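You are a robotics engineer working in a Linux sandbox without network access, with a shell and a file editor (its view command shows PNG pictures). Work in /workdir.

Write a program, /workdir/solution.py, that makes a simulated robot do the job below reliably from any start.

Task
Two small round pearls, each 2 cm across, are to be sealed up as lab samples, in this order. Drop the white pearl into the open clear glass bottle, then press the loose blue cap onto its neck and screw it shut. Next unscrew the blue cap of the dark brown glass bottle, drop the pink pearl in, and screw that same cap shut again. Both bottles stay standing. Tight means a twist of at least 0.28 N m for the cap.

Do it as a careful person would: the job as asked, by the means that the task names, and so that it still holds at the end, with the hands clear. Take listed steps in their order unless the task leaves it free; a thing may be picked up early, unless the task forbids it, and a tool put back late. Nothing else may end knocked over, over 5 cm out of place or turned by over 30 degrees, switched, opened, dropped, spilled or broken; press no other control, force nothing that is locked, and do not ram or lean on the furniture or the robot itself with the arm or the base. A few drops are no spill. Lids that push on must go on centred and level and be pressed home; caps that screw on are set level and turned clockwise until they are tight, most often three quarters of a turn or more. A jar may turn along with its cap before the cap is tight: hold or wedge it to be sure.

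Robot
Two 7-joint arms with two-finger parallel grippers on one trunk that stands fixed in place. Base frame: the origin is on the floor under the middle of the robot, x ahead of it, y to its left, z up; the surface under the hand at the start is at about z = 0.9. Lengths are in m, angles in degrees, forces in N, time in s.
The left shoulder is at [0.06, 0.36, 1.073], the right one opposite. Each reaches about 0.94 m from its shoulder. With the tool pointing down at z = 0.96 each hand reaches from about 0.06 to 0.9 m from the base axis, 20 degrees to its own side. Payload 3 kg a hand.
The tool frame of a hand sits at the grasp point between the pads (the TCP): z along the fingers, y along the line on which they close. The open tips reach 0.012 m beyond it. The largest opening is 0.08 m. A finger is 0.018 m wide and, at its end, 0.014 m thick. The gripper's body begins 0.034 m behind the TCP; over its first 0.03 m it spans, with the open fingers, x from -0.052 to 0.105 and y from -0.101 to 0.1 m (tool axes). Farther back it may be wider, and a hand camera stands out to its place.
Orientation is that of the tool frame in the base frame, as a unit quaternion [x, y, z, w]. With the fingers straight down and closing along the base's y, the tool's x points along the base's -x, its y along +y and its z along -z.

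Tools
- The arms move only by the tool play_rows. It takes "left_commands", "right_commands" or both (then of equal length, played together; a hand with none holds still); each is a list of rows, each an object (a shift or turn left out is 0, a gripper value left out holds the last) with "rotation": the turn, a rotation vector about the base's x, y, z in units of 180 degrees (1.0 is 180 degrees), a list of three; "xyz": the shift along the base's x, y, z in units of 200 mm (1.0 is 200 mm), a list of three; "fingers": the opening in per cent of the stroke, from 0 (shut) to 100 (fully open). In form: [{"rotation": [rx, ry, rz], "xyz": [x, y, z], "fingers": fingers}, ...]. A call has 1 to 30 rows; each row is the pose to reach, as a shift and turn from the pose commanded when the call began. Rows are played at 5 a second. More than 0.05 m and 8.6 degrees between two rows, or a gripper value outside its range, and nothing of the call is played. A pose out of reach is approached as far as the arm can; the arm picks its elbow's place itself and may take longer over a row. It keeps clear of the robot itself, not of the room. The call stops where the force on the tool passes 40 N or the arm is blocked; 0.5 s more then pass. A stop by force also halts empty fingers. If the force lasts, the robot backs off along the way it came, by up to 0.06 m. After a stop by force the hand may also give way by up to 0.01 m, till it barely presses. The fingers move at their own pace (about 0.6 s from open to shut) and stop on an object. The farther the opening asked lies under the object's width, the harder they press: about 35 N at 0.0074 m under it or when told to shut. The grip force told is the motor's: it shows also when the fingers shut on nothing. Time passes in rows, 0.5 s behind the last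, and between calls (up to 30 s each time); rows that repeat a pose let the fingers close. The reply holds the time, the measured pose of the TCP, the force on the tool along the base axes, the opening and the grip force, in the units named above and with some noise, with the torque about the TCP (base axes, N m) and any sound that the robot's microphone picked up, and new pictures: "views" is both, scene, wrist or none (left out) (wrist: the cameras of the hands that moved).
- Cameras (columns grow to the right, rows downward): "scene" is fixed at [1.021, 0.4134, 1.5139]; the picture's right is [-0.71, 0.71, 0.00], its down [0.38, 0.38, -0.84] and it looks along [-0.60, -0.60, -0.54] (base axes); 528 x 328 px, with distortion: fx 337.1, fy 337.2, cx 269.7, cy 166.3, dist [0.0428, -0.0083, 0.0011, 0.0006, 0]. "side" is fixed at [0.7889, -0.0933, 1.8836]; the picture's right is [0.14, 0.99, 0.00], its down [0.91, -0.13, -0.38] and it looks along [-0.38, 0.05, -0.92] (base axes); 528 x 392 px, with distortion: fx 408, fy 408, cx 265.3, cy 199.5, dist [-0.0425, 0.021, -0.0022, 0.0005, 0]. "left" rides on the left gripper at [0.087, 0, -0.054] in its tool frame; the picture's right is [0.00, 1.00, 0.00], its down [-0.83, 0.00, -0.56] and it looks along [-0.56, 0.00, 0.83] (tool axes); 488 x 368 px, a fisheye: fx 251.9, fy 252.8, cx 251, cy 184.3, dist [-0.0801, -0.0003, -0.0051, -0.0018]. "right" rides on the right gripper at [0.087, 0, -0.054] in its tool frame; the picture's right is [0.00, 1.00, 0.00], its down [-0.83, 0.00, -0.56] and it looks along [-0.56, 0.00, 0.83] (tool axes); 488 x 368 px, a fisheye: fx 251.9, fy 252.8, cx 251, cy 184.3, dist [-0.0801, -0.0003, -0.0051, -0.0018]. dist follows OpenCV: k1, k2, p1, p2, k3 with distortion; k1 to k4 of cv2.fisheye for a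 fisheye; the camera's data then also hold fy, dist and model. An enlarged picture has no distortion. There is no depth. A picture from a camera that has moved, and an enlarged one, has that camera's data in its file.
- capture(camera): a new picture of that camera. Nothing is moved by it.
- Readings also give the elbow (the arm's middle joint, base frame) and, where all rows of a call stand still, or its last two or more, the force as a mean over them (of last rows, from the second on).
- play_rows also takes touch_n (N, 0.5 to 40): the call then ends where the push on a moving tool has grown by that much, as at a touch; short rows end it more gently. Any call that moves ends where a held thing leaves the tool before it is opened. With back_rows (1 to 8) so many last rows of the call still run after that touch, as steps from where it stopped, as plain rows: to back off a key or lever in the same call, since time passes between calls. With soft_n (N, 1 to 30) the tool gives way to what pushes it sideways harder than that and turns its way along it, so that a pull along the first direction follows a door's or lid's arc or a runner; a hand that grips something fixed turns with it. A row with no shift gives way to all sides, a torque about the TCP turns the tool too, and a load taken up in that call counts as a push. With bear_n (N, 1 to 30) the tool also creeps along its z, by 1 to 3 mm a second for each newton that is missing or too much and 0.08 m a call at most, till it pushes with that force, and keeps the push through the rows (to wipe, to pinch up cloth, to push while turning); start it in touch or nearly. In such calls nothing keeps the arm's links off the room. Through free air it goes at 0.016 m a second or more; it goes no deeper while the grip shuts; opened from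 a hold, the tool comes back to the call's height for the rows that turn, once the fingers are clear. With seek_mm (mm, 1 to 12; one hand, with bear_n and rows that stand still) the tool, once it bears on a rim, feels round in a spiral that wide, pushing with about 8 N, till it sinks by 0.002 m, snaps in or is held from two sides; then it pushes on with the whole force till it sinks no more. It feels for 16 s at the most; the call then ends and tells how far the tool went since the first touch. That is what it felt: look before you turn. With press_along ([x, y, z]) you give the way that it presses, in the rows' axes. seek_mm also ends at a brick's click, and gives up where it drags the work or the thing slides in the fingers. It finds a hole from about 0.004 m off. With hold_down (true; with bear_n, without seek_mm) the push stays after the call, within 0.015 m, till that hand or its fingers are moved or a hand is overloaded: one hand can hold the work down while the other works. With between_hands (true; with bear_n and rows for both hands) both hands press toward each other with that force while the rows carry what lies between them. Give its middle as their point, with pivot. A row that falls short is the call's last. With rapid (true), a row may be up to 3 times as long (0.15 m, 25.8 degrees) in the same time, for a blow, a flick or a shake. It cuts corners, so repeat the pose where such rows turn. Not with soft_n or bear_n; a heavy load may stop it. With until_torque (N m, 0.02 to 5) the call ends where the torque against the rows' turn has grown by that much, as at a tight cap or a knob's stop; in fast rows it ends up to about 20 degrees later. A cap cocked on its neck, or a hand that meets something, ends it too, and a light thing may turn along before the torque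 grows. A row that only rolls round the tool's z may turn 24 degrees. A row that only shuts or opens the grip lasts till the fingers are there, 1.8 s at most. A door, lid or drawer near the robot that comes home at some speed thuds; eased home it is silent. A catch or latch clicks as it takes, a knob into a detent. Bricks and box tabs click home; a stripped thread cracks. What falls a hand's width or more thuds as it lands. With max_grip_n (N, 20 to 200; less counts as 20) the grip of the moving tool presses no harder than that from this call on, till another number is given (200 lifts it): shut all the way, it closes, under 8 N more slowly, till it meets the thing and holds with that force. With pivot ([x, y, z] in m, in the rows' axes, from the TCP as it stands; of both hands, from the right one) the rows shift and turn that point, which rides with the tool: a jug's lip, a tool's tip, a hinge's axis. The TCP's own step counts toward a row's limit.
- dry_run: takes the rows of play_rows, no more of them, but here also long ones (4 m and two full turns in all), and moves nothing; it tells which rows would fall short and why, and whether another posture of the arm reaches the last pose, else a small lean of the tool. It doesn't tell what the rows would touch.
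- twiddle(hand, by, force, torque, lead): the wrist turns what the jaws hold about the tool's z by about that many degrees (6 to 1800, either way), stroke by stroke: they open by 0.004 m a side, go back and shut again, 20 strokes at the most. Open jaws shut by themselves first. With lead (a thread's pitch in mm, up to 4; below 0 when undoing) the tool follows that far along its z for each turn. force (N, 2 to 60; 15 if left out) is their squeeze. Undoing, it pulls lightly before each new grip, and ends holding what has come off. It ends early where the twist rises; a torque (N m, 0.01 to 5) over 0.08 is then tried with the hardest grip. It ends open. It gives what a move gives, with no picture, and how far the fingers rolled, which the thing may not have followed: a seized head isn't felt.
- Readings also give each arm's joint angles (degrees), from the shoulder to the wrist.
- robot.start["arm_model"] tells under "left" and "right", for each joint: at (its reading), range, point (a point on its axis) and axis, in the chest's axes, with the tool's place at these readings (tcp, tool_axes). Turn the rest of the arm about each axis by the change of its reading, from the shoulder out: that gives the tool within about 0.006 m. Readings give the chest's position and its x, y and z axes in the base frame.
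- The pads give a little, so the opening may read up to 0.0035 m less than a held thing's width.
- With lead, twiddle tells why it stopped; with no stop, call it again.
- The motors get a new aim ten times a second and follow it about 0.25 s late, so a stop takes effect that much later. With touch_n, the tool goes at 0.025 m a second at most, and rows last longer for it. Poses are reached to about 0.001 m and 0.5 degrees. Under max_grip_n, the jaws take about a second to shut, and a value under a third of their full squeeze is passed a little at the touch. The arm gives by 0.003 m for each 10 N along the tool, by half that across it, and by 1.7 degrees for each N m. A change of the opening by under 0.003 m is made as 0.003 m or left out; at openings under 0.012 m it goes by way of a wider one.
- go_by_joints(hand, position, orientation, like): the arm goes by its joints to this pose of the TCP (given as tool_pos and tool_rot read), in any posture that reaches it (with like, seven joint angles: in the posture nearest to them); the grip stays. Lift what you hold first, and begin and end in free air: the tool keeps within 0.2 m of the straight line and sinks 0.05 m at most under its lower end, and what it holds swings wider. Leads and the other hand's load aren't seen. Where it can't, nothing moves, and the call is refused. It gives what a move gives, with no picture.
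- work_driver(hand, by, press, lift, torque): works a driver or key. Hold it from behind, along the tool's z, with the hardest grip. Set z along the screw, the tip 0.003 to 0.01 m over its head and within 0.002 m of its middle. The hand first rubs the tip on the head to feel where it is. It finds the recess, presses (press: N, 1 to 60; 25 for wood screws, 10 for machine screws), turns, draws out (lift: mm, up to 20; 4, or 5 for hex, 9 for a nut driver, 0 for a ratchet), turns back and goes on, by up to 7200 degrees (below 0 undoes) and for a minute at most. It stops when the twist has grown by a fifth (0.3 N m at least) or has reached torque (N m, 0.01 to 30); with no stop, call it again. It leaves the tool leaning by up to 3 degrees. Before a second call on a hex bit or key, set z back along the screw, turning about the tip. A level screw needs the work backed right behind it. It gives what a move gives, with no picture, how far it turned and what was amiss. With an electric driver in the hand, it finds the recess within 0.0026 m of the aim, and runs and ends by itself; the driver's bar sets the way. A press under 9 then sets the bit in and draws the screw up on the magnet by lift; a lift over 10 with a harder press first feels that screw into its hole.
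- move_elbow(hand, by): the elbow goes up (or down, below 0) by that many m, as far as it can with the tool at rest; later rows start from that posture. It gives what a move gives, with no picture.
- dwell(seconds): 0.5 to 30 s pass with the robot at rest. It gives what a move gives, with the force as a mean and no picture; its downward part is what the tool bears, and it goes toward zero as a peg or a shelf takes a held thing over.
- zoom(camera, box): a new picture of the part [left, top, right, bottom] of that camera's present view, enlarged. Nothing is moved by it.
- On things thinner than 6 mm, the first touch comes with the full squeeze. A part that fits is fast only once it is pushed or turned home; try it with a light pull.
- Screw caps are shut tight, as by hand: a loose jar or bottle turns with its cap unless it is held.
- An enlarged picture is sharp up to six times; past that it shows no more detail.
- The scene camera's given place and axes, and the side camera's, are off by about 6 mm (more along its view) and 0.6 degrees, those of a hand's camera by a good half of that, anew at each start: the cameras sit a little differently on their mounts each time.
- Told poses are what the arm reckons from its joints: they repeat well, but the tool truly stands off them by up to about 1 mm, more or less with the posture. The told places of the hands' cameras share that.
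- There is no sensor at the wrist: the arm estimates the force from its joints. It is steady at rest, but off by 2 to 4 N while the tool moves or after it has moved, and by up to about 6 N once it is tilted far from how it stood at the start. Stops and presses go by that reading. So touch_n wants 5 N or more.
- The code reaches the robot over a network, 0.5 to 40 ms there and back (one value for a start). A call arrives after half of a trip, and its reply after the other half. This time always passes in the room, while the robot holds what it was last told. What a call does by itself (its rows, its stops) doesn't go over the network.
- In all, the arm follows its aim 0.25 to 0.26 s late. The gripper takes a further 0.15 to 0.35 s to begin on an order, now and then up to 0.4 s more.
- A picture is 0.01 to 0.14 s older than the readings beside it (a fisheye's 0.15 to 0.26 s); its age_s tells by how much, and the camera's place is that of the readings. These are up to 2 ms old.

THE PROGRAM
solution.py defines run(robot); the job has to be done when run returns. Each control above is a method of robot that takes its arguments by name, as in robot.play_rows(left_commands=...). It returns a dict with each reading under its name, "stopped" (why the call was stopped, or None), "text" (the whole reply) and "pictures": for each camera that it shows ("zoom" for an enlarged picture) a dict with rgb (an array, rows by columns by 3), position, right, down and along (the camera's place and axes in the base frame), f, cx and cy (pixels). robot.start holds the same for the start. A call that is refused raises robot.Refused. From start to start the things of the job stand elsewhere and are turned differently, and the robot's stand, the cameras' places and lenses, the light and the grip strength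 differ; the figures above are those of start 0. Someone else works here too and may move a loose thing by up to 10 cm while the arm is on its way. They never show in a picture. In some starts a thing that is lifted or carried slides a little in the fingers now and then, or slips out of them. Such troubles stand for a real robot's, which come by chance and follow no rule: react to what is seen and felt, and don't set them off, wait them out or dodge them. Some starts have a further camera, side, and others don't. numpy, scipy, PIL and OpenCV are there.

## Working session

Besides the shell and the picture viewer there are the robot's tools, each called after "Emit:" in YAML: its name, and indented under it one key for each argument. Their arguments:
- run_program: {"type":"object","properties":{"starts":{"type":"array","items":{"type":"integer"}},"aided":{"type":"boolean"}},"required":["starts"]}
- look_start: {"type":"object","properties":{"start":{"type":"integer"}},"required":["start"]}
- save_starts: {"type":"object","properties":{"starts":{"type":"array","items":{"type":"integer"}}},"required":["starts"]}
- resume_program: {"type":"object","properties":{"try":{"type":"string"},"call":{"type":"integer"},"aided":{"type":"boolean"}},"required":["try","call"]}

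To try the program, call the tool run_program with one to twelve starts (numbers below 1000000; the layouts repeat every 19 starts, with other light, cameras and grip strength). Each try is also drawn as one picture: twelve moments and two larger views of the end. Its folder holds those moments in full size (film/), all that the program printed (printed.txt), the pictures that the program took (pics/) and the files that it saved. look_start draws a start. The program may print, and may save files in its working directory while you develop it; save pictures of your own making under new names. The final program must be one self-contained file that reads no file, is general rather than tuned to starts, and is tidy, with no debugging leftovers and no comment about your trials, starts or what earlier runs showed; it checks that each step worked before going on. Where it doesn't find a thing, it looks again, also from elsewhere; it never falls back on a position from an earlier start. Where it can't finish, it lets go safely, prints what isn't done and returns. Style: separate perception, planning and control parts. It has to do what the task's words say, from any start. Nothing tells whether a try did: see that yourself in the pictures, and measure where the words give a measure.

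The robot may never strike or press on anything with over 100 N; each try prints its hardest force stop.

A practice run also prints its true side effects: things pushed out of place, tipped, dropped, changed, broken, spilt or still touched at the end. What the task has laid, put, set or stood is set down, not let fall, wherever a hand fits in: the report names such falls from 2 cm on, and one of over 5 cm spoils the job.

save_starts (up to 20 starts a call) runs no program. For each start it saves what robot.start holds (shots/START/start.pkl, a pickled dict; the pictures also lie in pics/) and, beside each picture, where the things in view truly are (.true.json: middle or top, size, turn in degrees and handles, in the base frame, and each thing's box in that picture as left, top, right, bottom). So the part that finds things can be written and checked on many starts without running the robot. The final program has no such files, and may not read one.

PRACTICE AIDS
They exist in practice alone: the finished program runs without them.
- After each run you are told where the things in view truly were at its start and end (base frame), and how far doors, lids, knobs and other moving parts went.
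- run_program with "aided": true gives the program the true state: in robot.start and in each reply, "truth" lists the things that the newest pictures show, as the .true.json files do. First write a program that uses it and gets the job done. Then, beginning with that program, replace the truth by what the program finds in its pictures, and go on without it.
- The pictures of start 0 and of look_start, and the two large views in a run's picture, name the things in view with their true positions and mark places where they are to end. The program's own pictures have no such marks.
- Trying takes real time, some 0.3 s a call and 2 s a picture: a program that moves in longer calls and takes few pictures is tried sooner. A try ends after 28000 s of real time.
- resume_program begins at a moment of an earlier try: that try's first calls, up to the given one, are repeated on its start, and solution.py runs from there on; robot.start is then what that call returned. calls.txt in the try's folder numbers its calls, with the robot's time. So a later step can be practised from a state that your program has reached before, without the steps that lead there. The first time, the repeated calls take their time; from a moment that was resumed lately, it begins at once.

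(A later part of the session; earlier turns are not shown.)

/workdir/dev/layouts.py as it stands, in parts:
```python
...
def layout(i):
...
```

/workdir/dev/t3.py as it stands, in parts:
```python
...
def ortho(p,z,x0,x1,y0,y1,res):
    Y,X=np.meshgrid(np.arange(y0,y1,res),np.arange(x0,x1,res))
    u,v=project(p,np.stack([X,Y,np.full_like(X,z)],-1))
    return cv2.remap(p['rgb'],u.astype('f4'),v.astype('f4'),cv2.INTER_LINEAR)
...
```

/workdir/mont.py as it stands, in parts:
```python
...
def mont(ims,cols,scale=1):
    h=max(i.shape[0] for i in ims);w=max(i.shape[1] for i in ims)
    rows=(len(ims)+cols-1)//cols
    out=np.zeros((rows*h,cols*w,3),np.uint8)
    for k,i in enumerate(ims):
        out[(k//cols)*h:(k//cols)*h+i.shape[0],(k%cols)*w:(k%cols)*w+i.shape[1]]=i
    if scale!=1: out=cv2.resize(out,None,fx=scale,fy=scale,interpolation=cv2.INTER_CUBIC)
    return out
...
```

```bash
cd /workdir; cat dev/t3.py; cat dev/layouts.py; cat dev/e3.py; cat mont.py
```

```text
import pickle,cv2,sys,numpy as np
sys.path.insert(0,'..')
from mont import mont
from layouts import layout
def project(p,P):
    d=(P-p['position'])@np.array([p['right'],p['down'],p['along']]).T
    x,y,z=np.moveaxis(d,-1,0)
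    k=p.get('dist')
    if p.get('model')=='fisheye':
        r=np.hypot(x,y)+1e-9;t=np.arctan2(r,z);s=t*(1+k[0]*t**2+k[1]*t**4+k[2]*t**6+k[3]*t**8)/r
        a,b=x*s,y*s
    else:
        a,b=x/z,y/z
        if k is not None:
            r2=a*a+b*b;s=1+k[0]*r2+k[1]*r2**2+k[4]*r2**3
            a,b=a*s+2*k[2]*a*b+k[3]*(r2+2*a*a),b*s+k[2]*(r2+2*b*b)+2*k[3]*a*b
    return p['cx']+p['f']*a,p['cy']+p.get('fy',p['f'])*b
def ortho(p,z,x0,x1,y0,y1,res):
    Y,X=np.meshgrid(np.arange(y0,y1,res),np.arange(x0,x1,res))
    u,v=project(p,np.stack([X,Y,np.full_like(X,z)],-1))
    return cv2.remap(p['rgb'],u.astype('f4'),v.astype('f4'),cv2.INTER_LINEAR)
if __name__=='__main__':
    for i in [0,19,38,57,3,22,41,60]:
        s=pickle.load(open(f'../shots/{i}/start.pkl','rb')); print(i,list(s['pictures']),layout(i),s['left_tool_pos'],s['pictures']['left']['f'],s['pictures']['scene']['position'])
    print([i for i in range(76) if 'side' not in pickle.load(open(f'../shots/{i}/start.pkl','rb'))['pictures']])
    ims=[]
    for i in [1,17,42,56]:
        s=pickle.load(open(f'../shots/{i}/start.pkl','rb'))
        for c in ['right','left']: ims.append(ortho(s['pictures'][c],0.906,0.4,1.1,-0.8,0.8,0.002)[:,:,::-1])
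    cv2.imwrite('../view/a.png',mont(ims,2))
import json,glob,numpy as np
CAPY={0:-0.17,1:-0.27,5:-0.17,7:-0.12,9:-0.17,12:-0.12,16:-0.12,17:-0.22,18:-0.22}
def layout(i):
    seen={}
    for f in glob.glob(f'/workdir/shots/{i}/pics/*.true.json'):
        for t in json.load(open(f))['things']:
            if 'centre' in t: seen[(t['name'],tuple(t['centre']))]=t
    L={}
    caps=[k[1] for k in seen if k[0]=='cap']
    L['brown']=np.array([c for c in caps if c[2]>1][0][:2])
    lo=[c for c in caps if c[2]<1]
    L['cap']=np.array(lo[0][:2]) if lo else None
    L['clear']=np.array([k[1] for k in seen if k[0]=='lab bottle' and np.linalg.norm(np.array(k[1][:2])-L['brown'])>0.01][0][:2])
    p=sorted([k[1] for k in seen if k[0]=='coin pearl'],key=lambda c:c[1])
    L['white']=np.array(p[0][:2]);L['pink']=np.array(p[1][:2])
    return L
def run(robot):
    x=X(robot)
    C=np.array([0.567,0.27]); c3=np.r_[C,1.03]
    def line(r):
        R=x.pose('left')[1]
        T=[(t['name'][:3],t['centre'],t['yaw']) for t in r.get('truth',[]) if t['name'] in('cap','lab bottle') and 'centre' in t and np.linalg.norm(np.array(t['centre'])[:2]-C)<0.06]
        print('yaw %.1f'%np.degrees(np.arctan2(-R[0,1],R[1,1])),r['left_tool_pos'][2],'F',r['left_wrist_force'][2],'TzL',r['left_ft_torque'][2],'TzR',r['right_ft_torque'][2],r['left_width'],r['right_width'],T,r.get('heard'),r['stopped'])
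    x.move('left',np.r_[C,1.12],down(0),fingers=0.065)
    x.move('left',np.r_[C,1.035],down(0),step=0.02)
    x.grip('left',0)
    x.note=lambda tag,r,hs:(x.last.update(r),r)[1]
    line(x.by('left',(0,0,-0.008),step=0.002))
    for j in range(4): line(x.by('left',rv=(0,0,6),ang=3))
    for j in range(4): line(x.by('left',rv=(0,0,-6),ang=3))
    line(x.by('left',(0,0,0.008),step=0.002))
    x.grip('left',0.065)
    x.move('left',np.r_[C,1.12],down(0))
    x.move('left',[0.55,0.45,1.2],down(0))
    az=75
    p,Rh=holdpose(C,az,4,h=0.958,back=0.004)
    A=x.A['right']
    q=A.postures(p,Rh); B=A.body(q); low=(B[...,2]-A.balls[:,3]).min(1)
    score=np.minimum(A.slack(q),30)+np.minimum(low-0.9,0.04)*500-np.abs(q-A.at).sum(1)*0.02
    q0=q[np.argmax(score)]; print('hold posture',q0.round(),low[np.argmax(score)])
    pre=p-0.07*Rh[:,2]
    q=A.postures(pre+[0,0,0.22],Rh);q1=q[np.argmin(np.linalg.norm(q-q0,axis=1))]; print(q1.round())
    del x.note
    x.joints('right',pre+[0,0,0.22],Rh,q1)
    x.move('right',pre,Rh,step=0.03)
    x.zoomat('right',np.r_[C,0.98],150)
    x.move('right',p,Rh,step=0.01,touch_n=10)
    x.move('right',p,Rh)
    x.grip('right',0)
    x.zoomat('scene',np.r_[C,1.0],40)
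    R=down(az+180-35)
    x.move('left',np.r_[C,1.15],R)
    x.move('left',np.r_[C,1.035],R,step=0.02)
    x.grip('left',0)
    x.zoomat('scene',np.r_[C,1.0],40)
    x.note=lambda tag,r,hs:(x.last.update(r),r)[1]
    z=1.035
    for j in range(7): line(x.by('left',rv=(0,0,10),ang=5))
    for k in range(6):
        x.grip('left',0.056)
        z+=0.0007
        x.move('left',np.r_[x.pose('left')[0][:2],z],R,ang=20)
        x.grip('left',0)
        line(x.by('left',rv=(0,0,70),ang=8))
        line(x.by('left',(0,0,0.002)))
        if k<5: line(x.by('left',(0,0,-0.002)))
    line(x.by('left',(0,0,0.03),step=0.003,touch_n=10))
    x.zoomat('scene',np.r_[C,1.0],40)
    x.zoomat('right',np.r_[C,1.03],150)
    x.by('left',(0,0,0.04))
    x.zoomat('left',np.r_[C,1.036],80)
import sys,pickle,numpy as np,cv2
def mont(ims,cols,scale=1):
    h=max(i.shape[0] for i in ims);w=max(i.shape[1] for i in ims)
    rows=(len(ims)+cols-1)//cols
    out=np.zeros((rows*h,cols*w,3),np.uint8)
    for k,i in enumerate(ims):
        out[(k//cols)*h:(k//cols)*h+i.shape[0],(k%cols)*w:(k%cols)*w+i.shape[1]]=i
    if scale!=1: out=cv2.resize(out,None,fx=scale,fy=scale,interpolation=cv2.INTER_CUBIC)
    return out
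if __name__=='__main__':
    for cam in ['scene','left','right']:
        for j,rng in enumerate([range(0,9),range(9,19)]):
            ims=[pickle.load(open(f'shots/{i}/start.pkl','rb'))['pictures'][cam]['rgb'][:,:,::-1] for i in rng]
            cv2.imwrite(f'view/{cam}{j}.png',mont(ims,3))
```

View /workdir/start0/pics/000_scene.png

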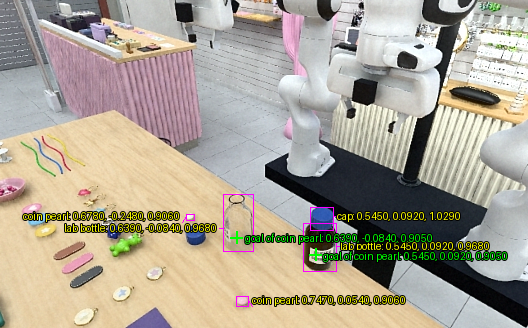

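View /workdir/start0/pics/000_right.png

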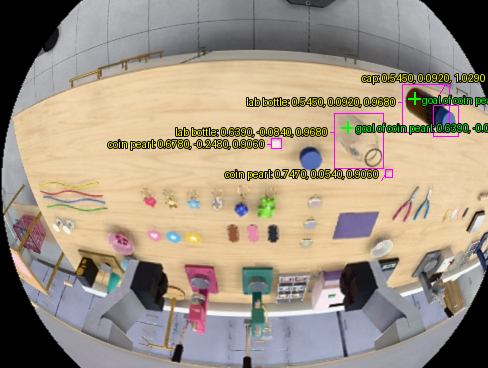

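```bash
cd /workdir; cat dev/e2.py; cat dev/t2.py; python3 - <<'E'
import pickle,sys
sys.path.insert(0,'dev')
s=pickle.load(open('shots/10/start.pkl','rb'))
for k,v in s.items():
    if k=='pictures':
        for c,p in v.items(): print(c,{a:(b.shape if a=='rgb' else b) for a,b in p.items()})
    else: print(k,str(v)[:900])
from layouts import layout
for i in range(19): print(i,{k:(None if v is None else v.tolist()) for k,v in layout(i).items()})
E
cat shots/10/pics/*right*.true.json | head -c 2500
```

```text
def run(robot):
    x=X(robot)
    C=np.array([0.5445,-0.161]); c3=np.r_[C,1.03]
    x.zoomat('scene',c3,40)
    x.note=lambda tag,r,hs:(x.last.update(r),r)[1]
    def line(r):
        R=x.pose('right')[1]
        T=[(t['name'][:3],t['centre'],t['yaw']) for t in r.get('truth',[]) if t['name'] in('cap','lab bottle') and 'centre' in t and np.linalg.norm(np.array(t['centre'])[:2]-C)<0.06]
        print('yaw %.1f'%np.degrees(np.arctan2(-R[0,1],R[1,1])),r['right_tool_pos'][2],'TzR',r['right_ft_torque'][2],'TzL',r['left_ft_torque'][2],r['right_width'],r['left_width'],T,r.get('heard'),r['stopped'])
    for k in range(4):
        x.grip('right',0.056)
        x.move('right',np.r_[x.pose('right')[0][:2],1.035],down(140),ang=20)
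        line(x.grip('right',0,max_grip_n=200))
        for j in range(9):
            r=x.by('right',rv=(0,0,-8),ang=4); line(r)
            if r['right_ft_torque'][2]>1.5: return
import pickle
from kin import *
from layouts import layout
s=pickle.load(open('../shots/4/start.pkl','rb'))
A={h:Arm(s,h) for h in ['left','right']}
def box(x,y,z,step=0.012):
    g=[np.linspace(a,b,int(np.ceil((b-a)/step))+1) for a,b in (x,y,z)]
    P=np.stack(np.meshgrid(*g),-1).reshape(-1,3)
    return P
H=np.vstack([box((-.022,.022),(-.103,.103),(-.07,-.035)),box((-.034,.034),(-.103,.103),(-.14,-.07)),box((-.052,-.02),(-.017,.017),(-.086,-.045)),box((.076,.111),(-.013,.013),(-.084,-.05)),box((-.01,.01),(-.06,.06),(-.035,.012))])
def holdpose(c,az,pitch,h=0.957):
    a=np.radians(az);p=np.radians(pitch)
    f=np.array([np.cos(a),np.sin(a),0]);z=f*np.cos(p)-UP*np.sin(p);x=f*np.sin(p)+UP*np.cos(p)
    return np.r_[c,h]-0.007*f,np.c_[x,np.cross(z,x),z]
def ok(arm,c,o,az,pitch):
    best=None
    p,R=holdpose(c,az,pitch)
    for back in (0,0.03,0.06):
        P=p+H@R.T-back*R[:,2]
        if (np.linalg.norm(P[:,:2]-o,axis=1)-0.035).min()<0.01: return 'o'
    q=arm.postures(p,R)
    q=q[arm.slack(q)>4]
    if not len(q): return '.'
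    B=arm.body(q);r=arm.balls[:,3]
    dz=B[...,2]-0.9;dx=np.maximum(0.47-B[...,0],0)
    tab=(np.hypot(np.maximum(dz,0),dx)-r).min(1)
    bo=(np.hypot(np.maximum(np.linalg.norm(B[...,:2]-o,axis=-1)-0.035,0),np.maximum(B[...,2]-1.042,0))-r).min(1)
    g=(tab>0.012)&(bo>0.015)
    if not g.any(): return 't'
    return str(min(9,int(arm.slack(q[g]).max()/5)))
if __name__=='__main__':
  az=np.arange(-130,131,5)
  print(' '*34+''.join('|' if a==0 else ('+' if a%45==0 else ' ') for a in az))
  for i in range(19):
    L=layout(i)
    for b,o in (('clear','brown'),('brown','clear')):
        for h,w in (('left','right'),('right','left')):
            down=Rotation.from_quat([0,1,0,0]).as_matrix()
            reach=np.linalg.norm(L[b]-A[w].shoulder[:2])
            print('%2d %s %s %5s w=%.2f '%(i,b,'%5.2f %5.2f'%tuple(L[b]),h,reach)+''.join(ok(A[h],L[b],L[o],a,8) for a in az))
stopped None
text time_s: 0.0
left_tool_pos: [0.5272, 0.1834, 1.3424]
left_tool_rot: [0.0, 1.0, 0.0, 0.001]
left_wrist_force: [0.0, 0.0, 0.0]
left_ft_torque: [0.0, 0.0, 0.0]
left_width: 0.08
left_grasp_force: 0.0
left_joint angles: [14.9, -5.9, 5.3, 85.0, 0.5, 100.8, 20.3]
left_elbow: [0.1059, 0.3397, 1.396]
right_tool_pos: [0.5657, -0.2402, 1.3291]
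right_tool_rot: [-0.002, 1.0, -0.002, 0.0]
right_wrist_force: [0.0, 0.0, 0.0]
right_ft_torque: [0.0, 0.0, 0.0]
right_width: 0.08
right_grasp_force: 0.1
right_joint angles: [6.7, -3.0, 6.5, 83.7, 0.1, 99.3, 12.9]
right_elbow: [0.124, -0.343, 1.393]
chest position: [-0.0, -0.0, 1.0731]
chest axes: [[1.0, 0.0, 0.0], [0.0, 1.0, 0.0], [0.0, 0.0, 1.0]]
time_s 0.0
left_tool_pos [0.5272, 0.1834, 1.3424]
left_tool_rot [0.0, 1.0, 0.0, 0.001]
left_wrist_force [0.0, 0.0, 0.0]
left_ft_torque [0.0, 0.0, 0.0]
left_width 0.08
left_grasp_force 0.0
left_joint angles [14.9, -5.9, 5.3, 85.0, 0.5, 100.8, 20.3]
left_elbow [0.1059, 0.3397, 1.396]
right_tool_pos [0.5657, -0.2402, 1.3291]
right_tool_rot [-0.002, 1.0, -0.002, 0.0]
right_wrist_force [0.0, 0.0, 0.0]
right_ft_torque [0.0, 0.0, 0.0]
right_width 0.08
right_grasp_force 0.1
right_joint angles [6.7, -3.0, 6.5, 83.7, 0.1, 99.3, 12.9]
right_elbow [0.124, -0.343, 1.393]
chest position [-0.0, -0.0, 1.0731]
chest axes [[1.0, 0.0, 0.0], [0.0, 1.0, 0.0], [0.0, 0.0, 1.0]]
scene {'position': array([1.2267, 0.3738, 1.5707]), 'right': array([-0.4313,  0.9022,  0.    ]), 'down': array([ 0.5429,  0.2596, -0.7987]), 'along': array([-0.7206, -0.3445, -0.6018]), 'f': 329.5, 'cx': 269.7, 'cy': 166.3, 'fy': 329.6, 'dist': array([ 0.0428, -0.0083,  0.0011,  0.0006,  0.    ]), 'model': 'radial', 'age_s': 0.093, 'rgb': (328, 528, 3)}
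right {'position': array([ 0.4785, -0.2399,  1.3826]), 'right': array([-0.0049,  1.    , -0.0037]), 'down': array([0.8265, 0.0061, 0.563 ]), 'along': array([ 5.630e-01, -3.000e-04, -8.265e-01]), 'f': 251.9, 'cx': 251.0, 'cy': 184.3, 'fy': 252.8, 'dist': array([-0.0801, -0.0003, -0.0051, -0.0018]), 'model': 'fisheye', 'age_s': 0.201, 'rgb': (368, 488, 3)}
left {'position': array([0.4415, 0.1839, 1.3965]), 'right': array([-1.9e-03,  1.0e+00, -1.0e-04]), 'down': array([0.8259, 0.0016, 0.5638]), 'along': array([ 0.5638,  0.001 , -0.8259]), 'f': 251.9, 'cx': 251.0, 'cy': 184.3, 'fy': 252.8, 'dist': array([-0.0801, -0.0003, -0.0051, -0.0018]), 'model': 'fisheye', 'age_s': 0.226, 'rgb': (368, 488, 3)}
side {'position': array([ 0.7003, -0.2342,  1.93  ]), 'right': array([0.9677, 0.2522, 0.    ]), 'down': array([ 0.2343, -0.8989, -0.3702]), 'along': array([-0.0934,  0.3583, -0.9289]), 'f': 379.1, 'cx': 265.3, 'cy': 199.5, 'fy': 379.2, 'dist': array([-0.0425,  0.021 , -0.0022,  0.0005,  0.    ]), 'model': 'radial', 'age_s': 0.12, 'rgb': (392, 528, 3)}
arm_model {'left': {'at': [14.91, -5.9, 5.28, 84.97, 0.53, 100.81, 20.28], 'range': [[-164.0, 164.0], [-99.0, 99.0], [-164.0, 164.0], [6.0, 174.0], [-164.0, 164.0], [-33.0, 179.0], [-209.0, 119.0]], 'point': [[0.06, 0.36, 0.0], [0.06, 0.36, 0.0], [0.0286, 0.3684, 0.3143], [0.1056, 0.34, 0.3228], [0.4445, 0.214, 0.4764], [0.4445, 0.214, 0.4764], [0.5272, 0.1835, 0.3695]], 'axis': [[0.0, 0.0, -1.0], [0.2574, 0.9663, 0.0], [0.0993, -0.0264, -0.9947], [0.3448, 0.9386, 0.0095], [-0.9211, 0.3402, -0.189], [0.3464, 0.9381, 0.0004], [-0.0016, 0.0001, 1.0]], 'slides': [False, False, False, False, False, False, False], 'tcp': [0.5273, 0.1835, 0.2695], 'tool_axes': [[-1.0, -0.0003, -0.0016], [-0.0003, 1.0, -0.0001], [0.0016, -0.0001, -1.0]]}, 'right':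 {'at': [6.65, -2.99, 6.46, 83.7, 0.14, 99.28, 12.93], 'range': [[-164.0, 164.0], [-99.0, 99.0], [-164.0, 164.0], [6.0, 174.0], [-164.0, 164.0], [-33.0, 179.0],
0 {'brown': [0.545, 0.092], 'cap': None, 'clear': [0.639, -0.084], 'white': [0.678, -0.248], 'pink': [0.747, 0.054]}
1 {'brown': [0.544, 0.147], 'cap': None, 'clear': [0.658, 0.087], 'white': [0.552, -0.287], 'pink': [0.745, 0.06]}
2 {'brown': [0.608, -0.009], 'cap': [0.71, -0.32], 'clear': [0.585, -0.212], 'white': [0.626, -0.377], 'pink': [0.798, 0.313]}
3 {'brown': [0.625, 0.354], 'cap': [0.71, -0.22], 'clear': [0.569, -0.324], 'white': [0.605, -0.115], 'pink': [0.651, 0.25]}
4 {'brown': [0.62, 0.343], 'cap': [0.71, -0.17], 'clear': [0.572, 0.087], 'white': [0.599, -0.108], 'pink': [0.873, 0.126]}
5 {'brown': [0.746, 0.041], 'cap': None, 'clear': [0.598, -0.026], 'white': [0.587, -0.397], 'pink': [0.763, 0.46]}
6 {'brown': [0.682, -0.044], 'cap': [0.71, -0.22], 'clear': [0.533, -0.066], 'white': [0.599, -0.16], 'pink': [0.748, 0.412]}
7 {'brown': [0.722, 0.098], 'cap': None, 'clear': [0.745, -0.047], 'white': [0.623, 0.078], 'pink': [0.816, 0.395]}
8 {'brown': [0.573, 0.186], 'cap': [0.71, -0.17], 'clear': [0.663, -0.046], 'white': [0.52, -0.216], 'pink': [0.826, 0.383]}
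9 {'brown': [0.751, 0.224], 'cap': None, 'clear': [0.619, -0.084], 'white': [0.517, 0.021], 'pink': [0.789, 0.517]}
10 {'brown': [0.567, 0.27], 'cap': [0.71, -0.17], 'clear': [0.545, -0.161], 'white': [0.61, -0.231], 'pink': [0.868, 0.167]}
11 {'brown': [0.604, 0.107], 'cap': [0.71, -0.27], 'clear': [0.714, -0.072], 'white': [0.601, -0.006], 'pink': [0.822, 0.38]}
12 {'brown': [0.611, 0.144], 'cap': None, 'clear': [0.547, -0.226], 'white': [0.572, -0.054], 'pink': [0.852, 0.401]}
13 {'brown': [0.622, -0.019], 'cap': [0.71, -0.27], 'clear': [0.55, -0.3], 'white': [0.551, -0.151], 'pink': [0.751, 0.354]}
14 {'brown': [0.539, 0.218], 'cap': [0.71, -0.22], 'clear': [0.542, -0.091], 'white': [0.672, -0.088], 'pink': [0.826, 0.34]}
15 {'brown': [0.577, 0.192], 'cap': [0.71, -0.17], 'clear': [0.538, 0.055], 'white': [0.621, -0.111], 'pink': [0.743, 0.52]}
16 {'brown': [0.687, -0.048], 'cap': None, 'clear': [0.623, 0.063], 'white': [0.543, -0.166], 'pink': [0.857, 0.392]}
17 {'brown': [0.575, 0.213], 'cap': None, 'clear': [0.581, -0.261], 'white': [0.566, -0.138], 'pink': [0.764, 0.327]}
18 {'brown': [0.639, 0.076], 'cap': None, 'clear': [0.742, -0.034], 'white': [0.719, -0.27], 'pink': [0.8, 0.485]}
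{"time_s": 0.0, "things": [{"name": "coin pearl", "centre": [0.61, -0.231, 0.906], "size": [0.021, 0.02, 0.012], "yaw": -158.0, "tilt": 0, "foot_top_z": [0.9, 0.912], "box": [251, 93, 262, 105]}, {"name": "lab bottle", "top": [0.545, -0.161, 0.905], "size": [0.048, 0.048], "yaw": -90.0}, {"name": "lab bottle", "centre": [0.545, -0.161, 0.968], "size": [0.07, 0.07, 0.136], "yaw": -90.0, "tilt": 0, "foot_top_z": [0.9, 1.036], "box": [274, 51, 324, 98]}, {"name": "lab bottle", "centre": [0.567, 0.27, 0.968], "size": [0.07, 0.07, 0.136], "yaw": 93.0, "tilt": 0, "foot_top_z": [0.9, 1.036], "box": [434, 90, 475, 137]}, {"name": "coin pearl", "centre": [0.868, 0.167, 0.906], "size": [0.021, 0.02, 0.012], "yaw": -150.0, "tilt": 0, "foot_top_z": [0.9, 0.912], "box": [391, 198, 398, 206]}, {"name": "lab bottle", "top": [0.567, 0.27, 0.905], "size": [0.048, 0.048], "yaw": 93.0}, {"name": "cap", "centre": [0.567, 0.27, 1.029], "size": [0.047, 0.047, 0.026], "yaw": 93.0, "tilt": 0, "foot_top_z": [1.016, 1.042], "box": [463, 113, 483, 142]}, {"name": "cap", "centre": [0.71, -0.17, 0.913], "size": [0.047, 0.047, 0.026], "yaw": 90.0, "tilt": 0, "foot_top_z": [0.9, 0.926], "box": [274, 134, 297, 160]}]}
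```

```bash
cd /workdir/dev; cat > t4.py <<'E'
import pickle,cv2,sys,numpy as np
sys.path.insert(0,'..')
from mont import mont
from layouts import layout
from t3 import project,ortho
ims=[]
for i in range(0,76,4):
    s=pickle.load(open(f'../shots/{i}/start.pkl','rb'));L=layout(i)
    row=[]
    for n,z,r in (('white',0.907,0.03),('pink',0.907,0.03),('clear',1.036,0.05)):
        for c in ('left','right','scene','side'):
            x,y=L[n]
            row.append(cv2.resize(ortho(s['pictures'][c],z,x-r,x+r,y-r,y+r,r/40)[:,:,::-1],(80,80)))
    ims+=row
cv2.imwrite('../view/a.png',mont(ims[:120],12))
cv2.imwrite('../view/b.png',mont(ims[120:],12))
E
python3 t4.py; ls ../runs/*/pics | head -80
```

```text
../runs/002_start4/pics:
000_left.json
000_left.png
000_right.json
000_right.png
000_scene.json
000_scene.png
000_side.json
000_side.png
001_zoom.json
001_zoom.png
002_zoom.json
002_zoom.png
003_zoom.json
003_zoom.png
006_right.json
006_right.png
007_zoom.json
007_zoom.png
008_right.json
008_right.png

../runs/003_start9/pics:
000_left.json
000_left.png
000_right.json
000_right.png
000_scene.json
000_scene.png
000_side.json
000_side.png
004_zoom.json
004_zoom.png
006_zoom.json
006_zoom.png
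009_zoom.json
009_zoom.png

../runs/004_start10/pics:
000_left.json
000_left.png
000_right.json
000_right.png
000_scene.json
000_scene.png
000_side.json
000_side.png
003_right.json
003_right.png
004_zoom.json
004_zoom.png
010_right.json
010_right.png
011_zoom.json
011_zoom.png
016_right.json
016_right.png
017_zoom.json
017_zoom.png
020_right.json
020_right.png
021_zoom.json
021_zoom.png
030_left.json
030_left.png
031_zoom.json
031_zoom.png
035_left.json
035_left.png
036_zoom.json
036_zoom.png
037_scene.json
037_scene.png
038_zoom.json
038_zoom.png
041_right.json
041_right.png
042_zoom.json
042_zoom.png
043_scene.jsonTraceback (most recent call last):
  File "/workdir/dev/t4.py", line 8, in <module>
    s=pickle.load(open(f'../shots/{i}/start.pkl','rb'));L=layout(i)
                                                          ~~~~~~^^^
  File "/workdir/dev/layouts.py", line 10, in layout
    L['brown']=np.array([c for c in caps if c[2]>1][0][:2])
                        ~~~~~~~~~~~~~~~~~~~~~~~~~~~^^^
IndexError: list index out of range
```

View /workdir/view/a.png

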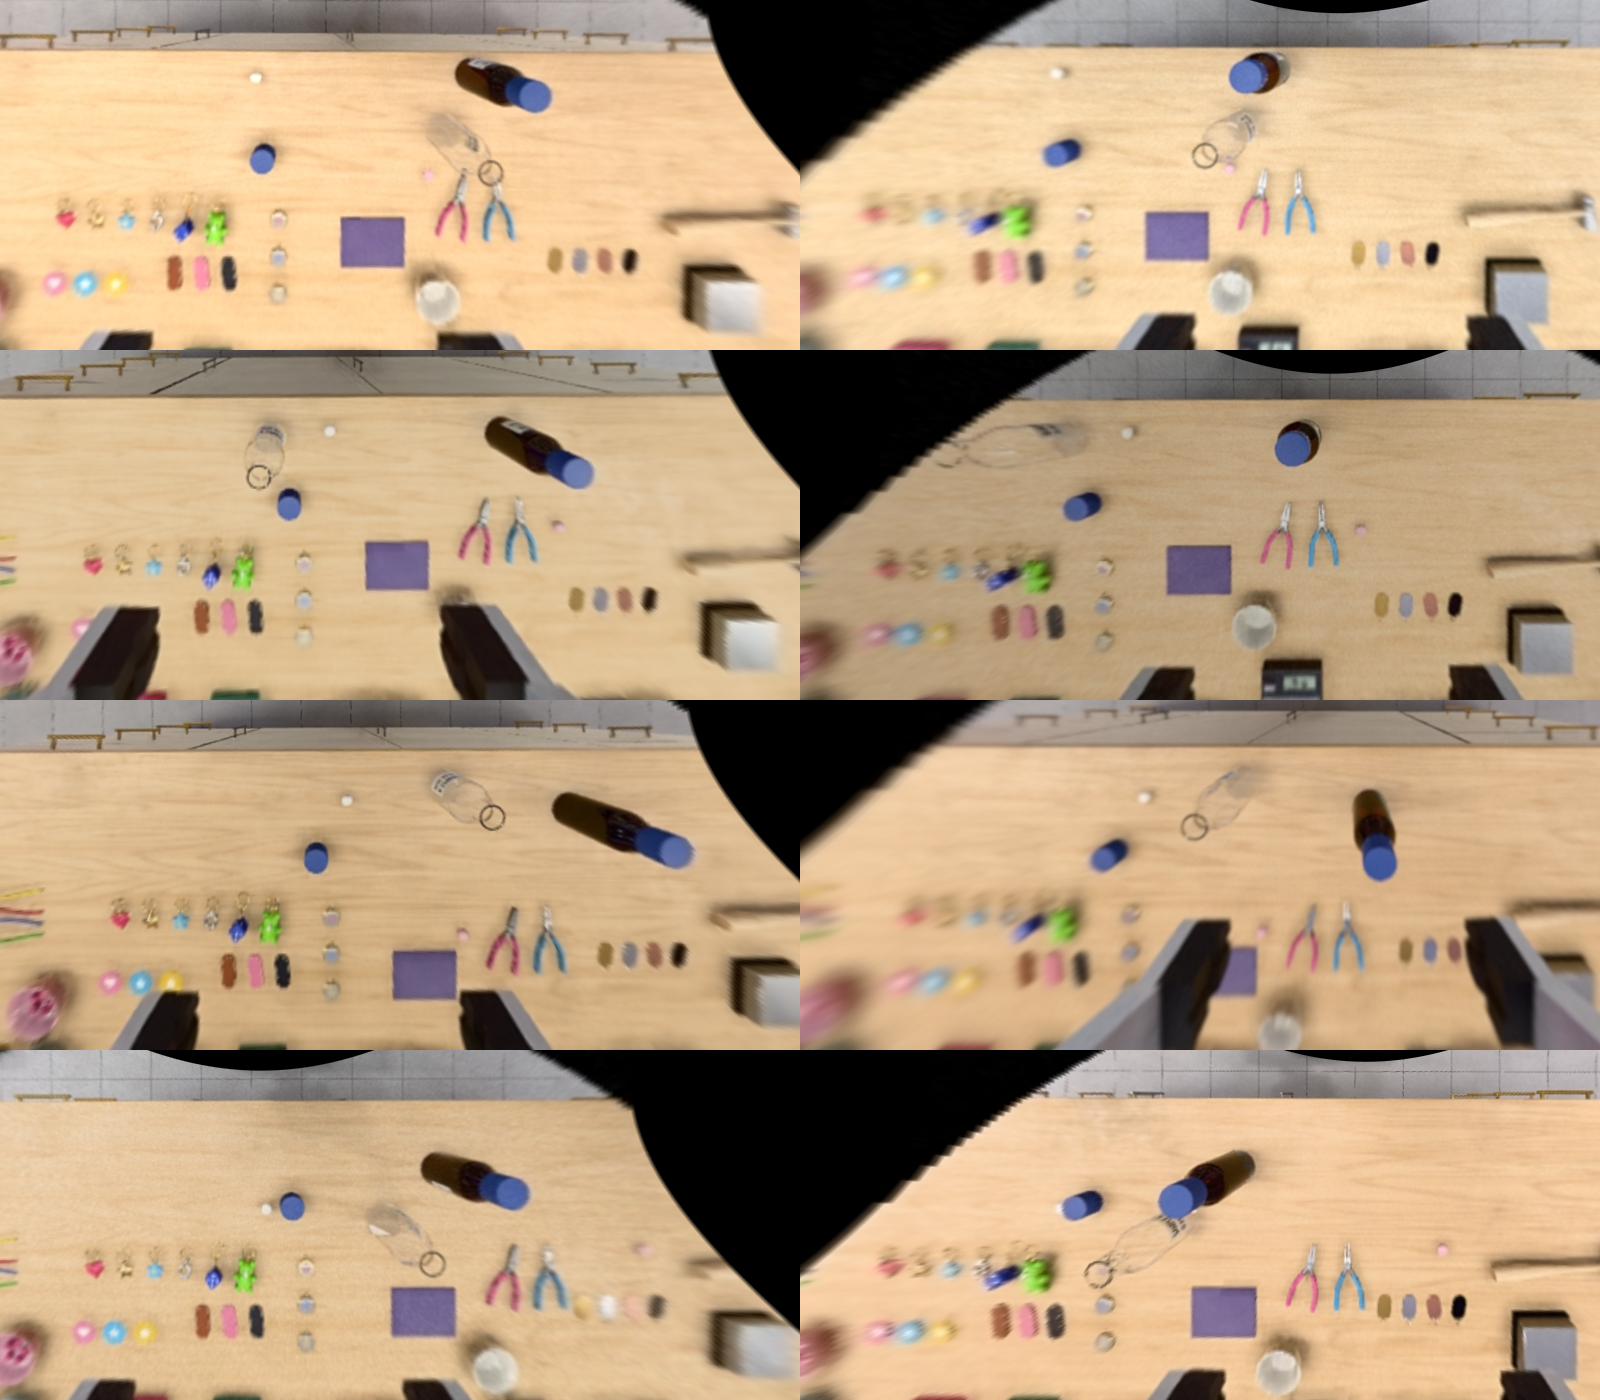

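```bash
cd /workdir/dev; cat > layouts.py <<'E'
import json,glob,numpy as np,functools
@functools.cache
def layout(i):
    seen={}
    for j in range(i%19,76,19):
      for f in glob.glob(f'/workdir/shots/{j}/pics/*.true.json'):
        for t in json.load(open(f))['things']:
            if 'centre' in t: seen[(t['name'],tuple(t['centre']))]=t
    L={}
    caps=[k[1] for k in seen if k[0]=='cap']
    L['brown']=np.array([c for c in caps if c[2]>1][0][:2])
    lo=[c for c in caps if c[2]<1]
    L['cap']=np.array(lo[0][:2]) if lo else np.array([0.71,{0:-0.17,1:-0.27,5:-0.17,7:-0.12,9:-0.17,12:-0.12,16:-0.12,17:-0.22,18:-0.22}[i%19]])
    L['capknown']=bool(lo)
    L['clear']=np.array([k[1] for k in seen if k[0]=='lab bottle' and np.linalg.norm(np.array(k[1][:2])-L['brown'])>0.01][0][:2])
    p=sorted([k[1] for k in seen if k[0]=='coin pearl'],key=lambda c:c[1])
    L['white']=np.array(p[0][:2]);L['pink']=np.array(p[-1][:2])
    return L
E
python3 t4.py; python3 -c "
from layouts import *
print([(i,layout(i)['cap'].tolist(),layout(i)['capknown']) for i in range(19)])"
```

```text
[(0, [0.71, -0.17], True), (1, [0.71, -0.27], True), (2, [0.71, -0.32], True), (3, [0.71, -0.22], True), (4, [0.71, -0.17], True), (5, [0.71, -0.17], True), (6, [0.71, -0.22], True), (7, [0.71, -0.12], False), (8, [0.71, -0.17], True), (9, [0.71, -0.17], False), (10, [0.71, -0.17], True), (11, [0.71, -0.27], True), (12, [0.71, -0.17], True), (13, [0.71, -0.27], True), (14, [0.71, -0.22], True), (15, [0.71, -0.17], True), (16, [0.71, -0.17], True), (17, [0.71, -0.22], True), (18, [0.71, -0.22], True)]
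```

View /workdir/view/a.png

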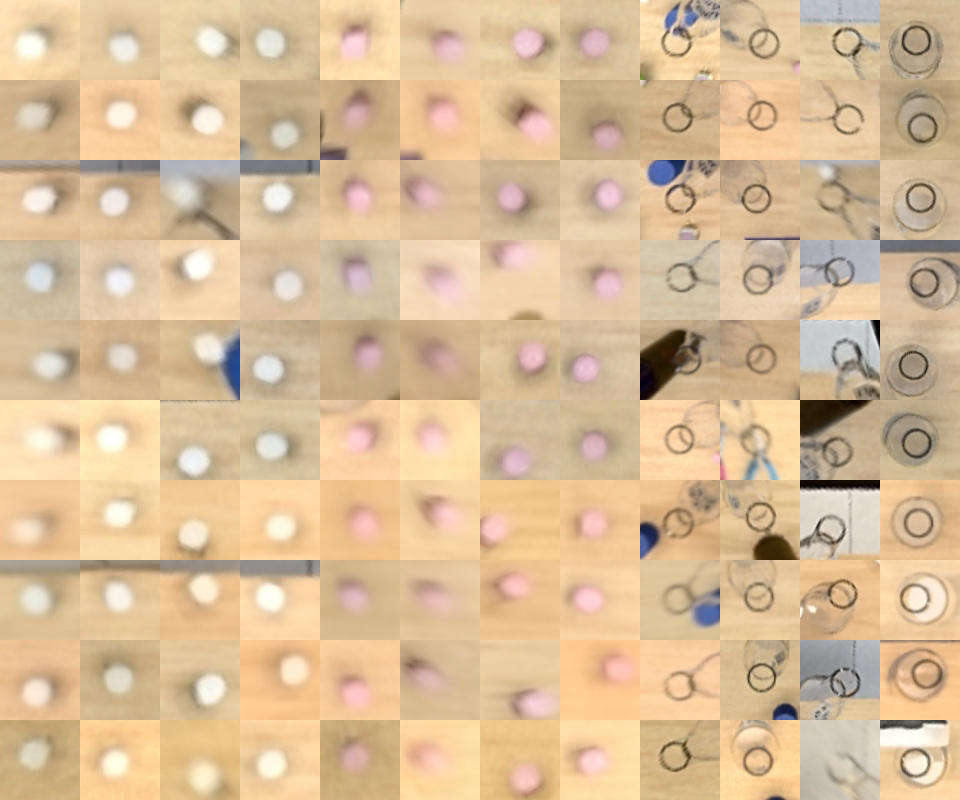

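```bash
cd /workdir; python3 - <<'E'
import glob,cv2,json
from mont import mont
fs=[f for f in sorted(glob.glob('runs/*/pics/*zoom.png')) if cv2.imread(f).shape[:2]==(488,488)]
print(fs)
ims=[]
for f in fs:
    im=cv2.imread(f);cv2.putText(im,f[5:9]+f[-12:-9],(5,20),0,0.7,(0,0,255),2);ims.append(im)
cv2.imwrite('view/a.png',mont(ims[:20],5,0.75))
E
```

```text
['runs/002_start4/pics/003_zoom.png', 'runs/002_start4/pics/007_zoom.png', 'runs/004_start10/pics/004_zoom.png', 'runs/004_start10/pics/011_zoom.png', 'runs/004_start10/pics/017_zoom.png', 'runs/004_start10/pics/021_zoom.png', 'runs/004_start10/pics/031_zoom.png', 'runs/004_start10/pics/036_zoom.png', 'runs/004_start10/pics/042_zoom.png', 'runs/005_start10/pics/005_zoom.png', 'runs/005_start10/pics/012_zoom.png', 'runs/005_start10/pics/017_zoom.png', 'runs/005_start10/pics/022_zoom.png', 'runs/005_start10/pics/032_zoom.png', 'runs/005_start10/pics/037_zoom.png', 'runs/005_start10/pics/043_zoom.png', 'runs/006_start10/pics/051_zoom.png', 'runs/006_start10/pics/054_zoom.png', 'runs/006_start10/pics/058_zoom.png', 'runs/006_start10/pics/061_zoom.png', 'runs/006_start10/pics/064_zoom.png', 'runs/006_start10/pics/069_zoom.png', 'runs/006_start10/pics/075_zoom.png', 'runs/006_start10/pics/083_zoom.png', 'runs/006_start10/pics/090_zoom.png', 'runs/006_start10/pics/097_zoom.png', 'runs/009_start10/pics/024_zoom.png', 'runs/009_start10/pics/094_zoom.png', 'runs/009_start10/pics/097_zoom.png']
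```

View /workdir/view/a.png

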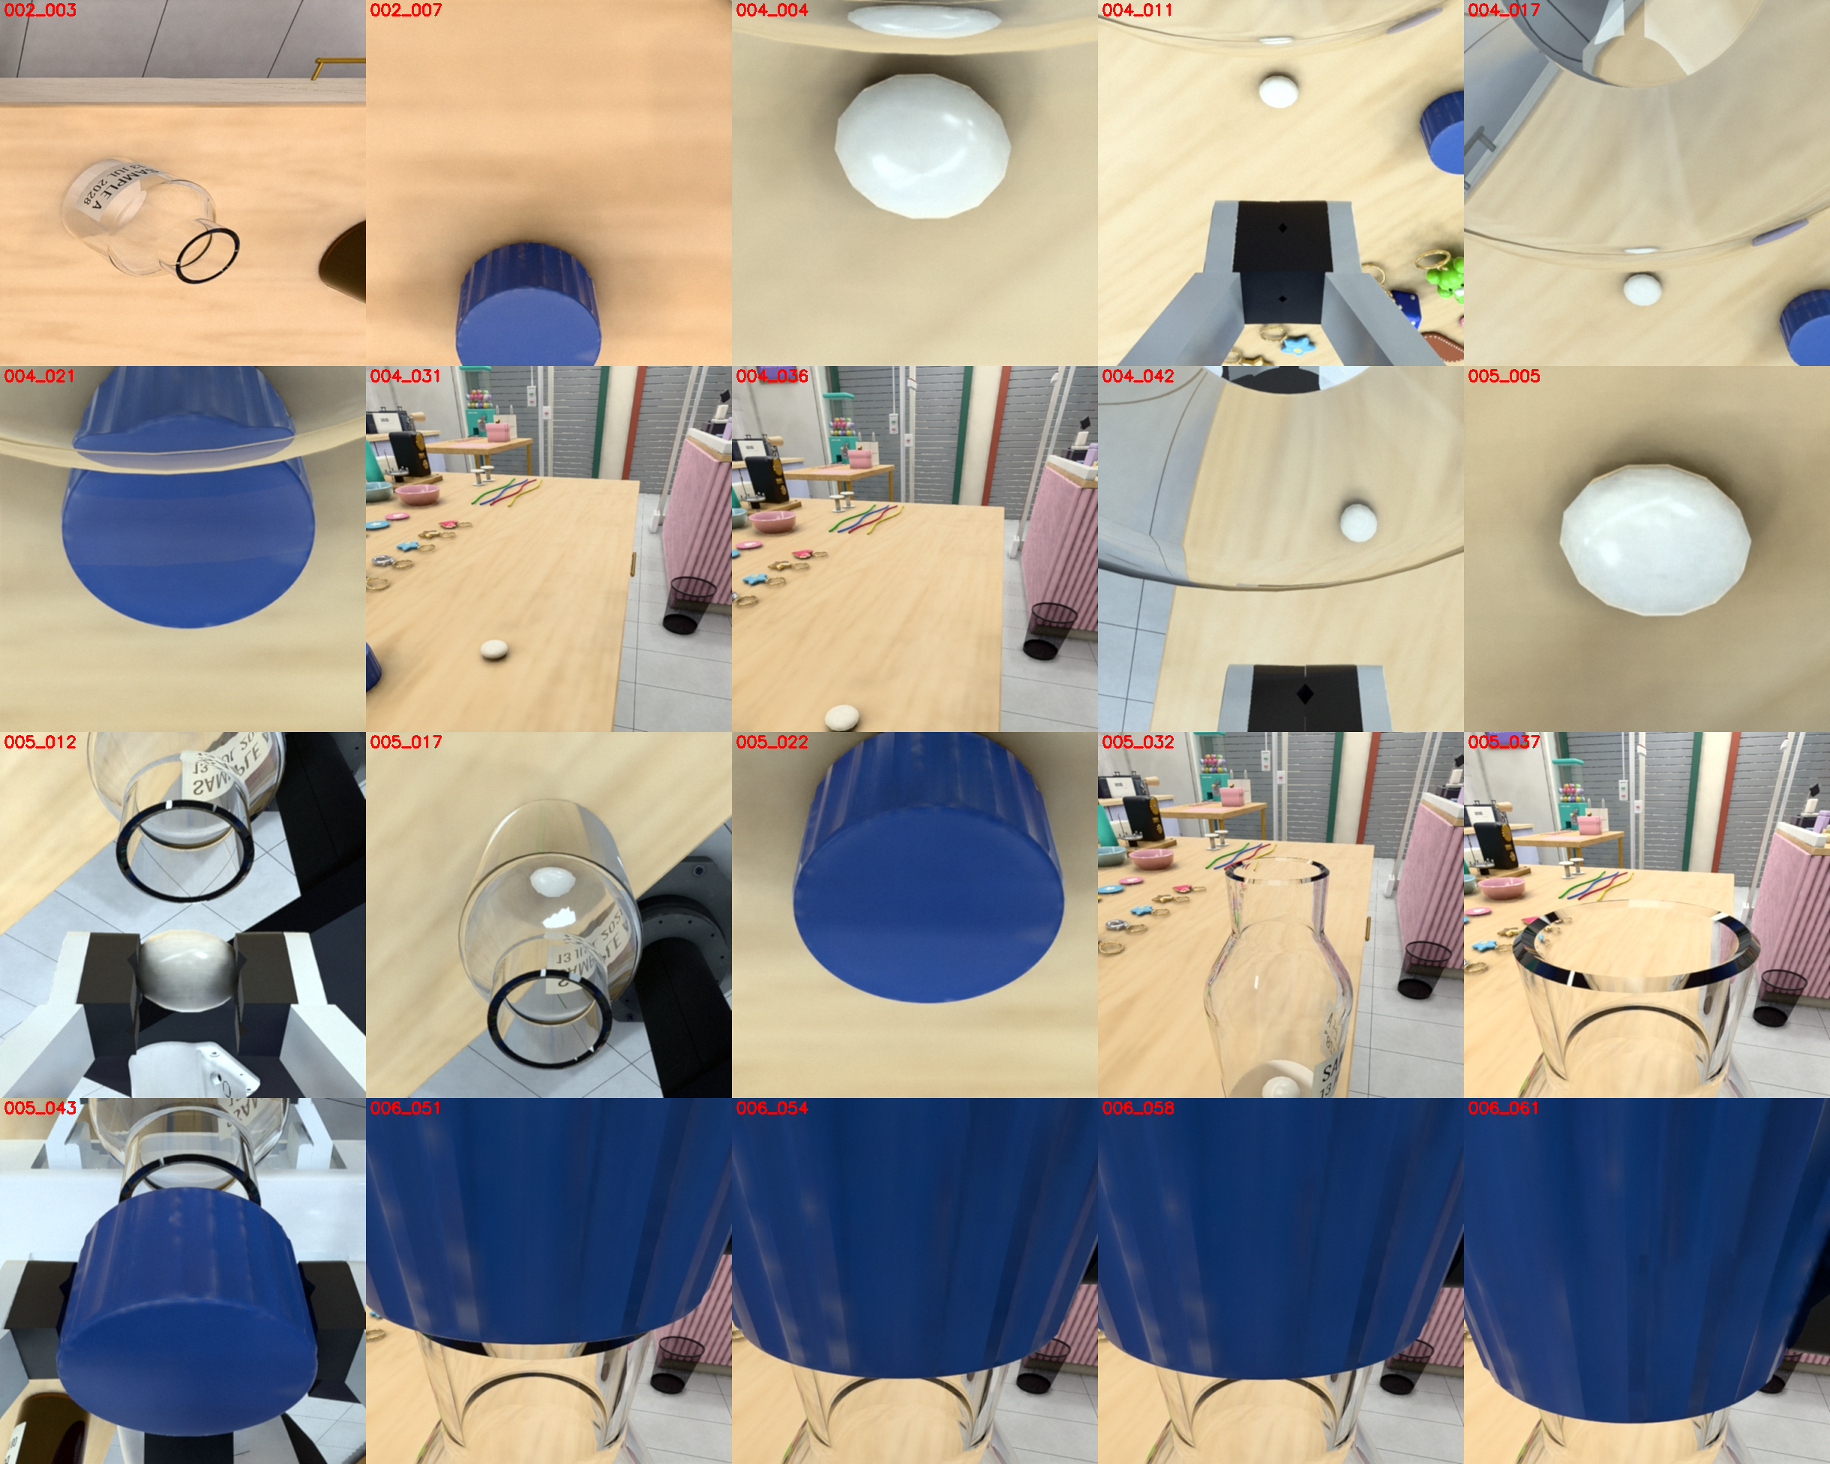

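```bash
cd /workdir; python3 - <<'E'
import glob,cv2,json,numpy as np
from mont import mont
fs=['runs/009_start10/pics/024_zoom.png', 'runs/009_start10/pics/094_zoom.png', 'runs/009_start10/pics/097_zoom.png']
ims=[cv2.imread(f) for f in fs]
ims+=[(255*(i/255.)**0.45).astype(np.uint8) for i in ims]
cv2.imwrite('view/a.png',mont(ims,3))
print(open(fs[-1][:-3]+'json').read())
E
cat dev/e1.py; cat runs/006_start10/calls.txt | head -70 | cut -c1-200
```

```text
{"position": [0.538, 0.3526, 1.1631], "right": [0.9397, 0.342, 0.0049], "down": [0.2795, -0.7763, 0.5651], "along": [0.1971, -0.5296, -0.825], "f": 701.9, "cx": 253.9, "cy": 244.8, "age_s": 0.227}
def run(robot):
    x=X(robot)
    W=np.array([0.61,-0.231]);C=np.array([0.545,-0.161]);K=np.array([0.71,-0.17])
    R=down(135)
    x.move('right',np.r_[W,1.10],R,fingers=0.04)
    x.move('right',np.r_[W,0.96],R)
    x.zoomat('right',np.r_[W,0.906],40)
    x.move('right',np.r_[W,0.914],R,step=0.015)
    x.grip('right',0,max_grip_n=20)
    x.move('right',np.r_[W,1.08],R,step=0.03)
    x.move('right',np.r_[C,1.08],R,step=0.03)
    x.zoomat('right',np.r_[C,1.05],80)
    x.move('right',np.r_[C,1.051],R,step=0.015)
    x.grip('right',0.03)
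    x.move('right',np.r_[C,1.10],R,step=0.03,fingers=0.07)
    x.zoomat('right',np.r_[C,0.97],80)
    R=down(0)
    x.move('right',np.r_[K,1.10],R)
    x.move('right',np.r_[K,0.96],R)
    x.zoomat('right',np.r_[K,0.92],60)
    x.move('right',np.r_[K,0.917],R,step=0.015)
    x.grip('right',0,max_grip_n=40)
    x.move('right',np.r_[K,1.15],R,step=0.03)
    x.move('right',[0.6,-0.35,1.2],R)
    az=-75
    p,Rh=holdpose(C,az,8)
    A=x.A['left']
    q=A.postures(p,Rh); B=A.body(q); low=(B[...,2]-A.balls[:,3]).min(1)
    score=np.minimum(A.slack(q),30)+np.minimum(low-0.9,0.04)*500-np.abs(q-A.at).sum(1)*0.02
    q0=q[np.argmax(score)]; print('hold posture',q0.round(),low[np.argmax(score)])
    pre=p-0.07*Rh[:,2]
    q=A.postures(pre+[0,0,0.22],Rh);q1=q[np.argmin(np.linalg.norm(q-q0,axis=1))]; print(q1.round())
    x.joints('left',pre+[0,0,0.22],Rh,q1)
    x.move('left',pre,Rh,step=0.03)
    x.zoomat('left',np.r_[C,1.0],110)
    x.move('left',p,Rh,step=0.01,touch_n=10)
    x.grip('left',0,max_grip_n=60)
    x.zoomat('left',np.r_[C,1.03],110)
    x.zoomat('scene',np.r_[C,1.0],50)
    R=down(az+180)
    x.move('right',np.r_[C,1.15],R)
    x.move('right',np.r_[C,1.07],R,step=0.02)
    x.zoomat('right',np.r_[C,1.05],80)
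    x.zoomat('scene',np.r_[C,1.0],50)
1 3.9 s play_rows
2 5.4 s play_rows
3 5.4 s capture
4 5.5 s zoom
5 6.8 s play_rows
6 9.2 s play_rows
7 10.9 s play_rows
8 12.2 s play_rows
9 12.2 s capture
10 12.2 s zoom
11 13.1 s play_rows
12 14.6 s play_rows
13 15.5 s play_rows
14 15.5 s capture
15 15.5 s zoom
16 19.4 s play_rows
17 20.7 s play_rows
18 20.7 s capture
19 20.7 s zoom
20 21.9 s play_rows
21 24.1 s play_rows
22 26.2 s play_rows
23 27.9 s play_rows
24 31.3 s go_by_joints
25 33.4 s play_rows
26 33.4 s capture
27 33.4 s zoom
28 36.7 s play_rows
29 38.2 s play_rows
30 38.2 s capture
31 38.2 s zoom
32 38.2 s capture
33 38.2 s zoom
34 41.5 s play_rows
35 42.8 s play_rows
36 42.8 s capture
37 42.9 s zoom
38 42.9 s capture
39 42.9 s zoom
40 43.9 s dwell
41 44.8 s play_rows
42 44.8 s capture
43 44.8 s zoom
44 46.1 s play_rows
45 46.1 s capture
46 46.1 s zoom
47 48.6 s play_rows
48 48.6 s capture
49 48.6 s zoom
50 50.0 s play_rows
51 50.0 s capture
52 50.0 s zoom
53 51.3 s play_rows
54 51.3 s capture
55 51.3 s zoom
56 51.3 s capture
57 51.3 s zoom
58 53.2 s play_rows
59 53.2 s capture
60 53.2 s zoom
61 54.8 s play_rows
62 56.6 s play_rows
63 59.9 s play_rows
64 59.9 s capture
65 59.9 s zoom
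66 61.6 s play_rows
67 63.1 s play_rows
68 65.1 s play_rows
69 67.6 s play_rows
70 67.6 s capture
```

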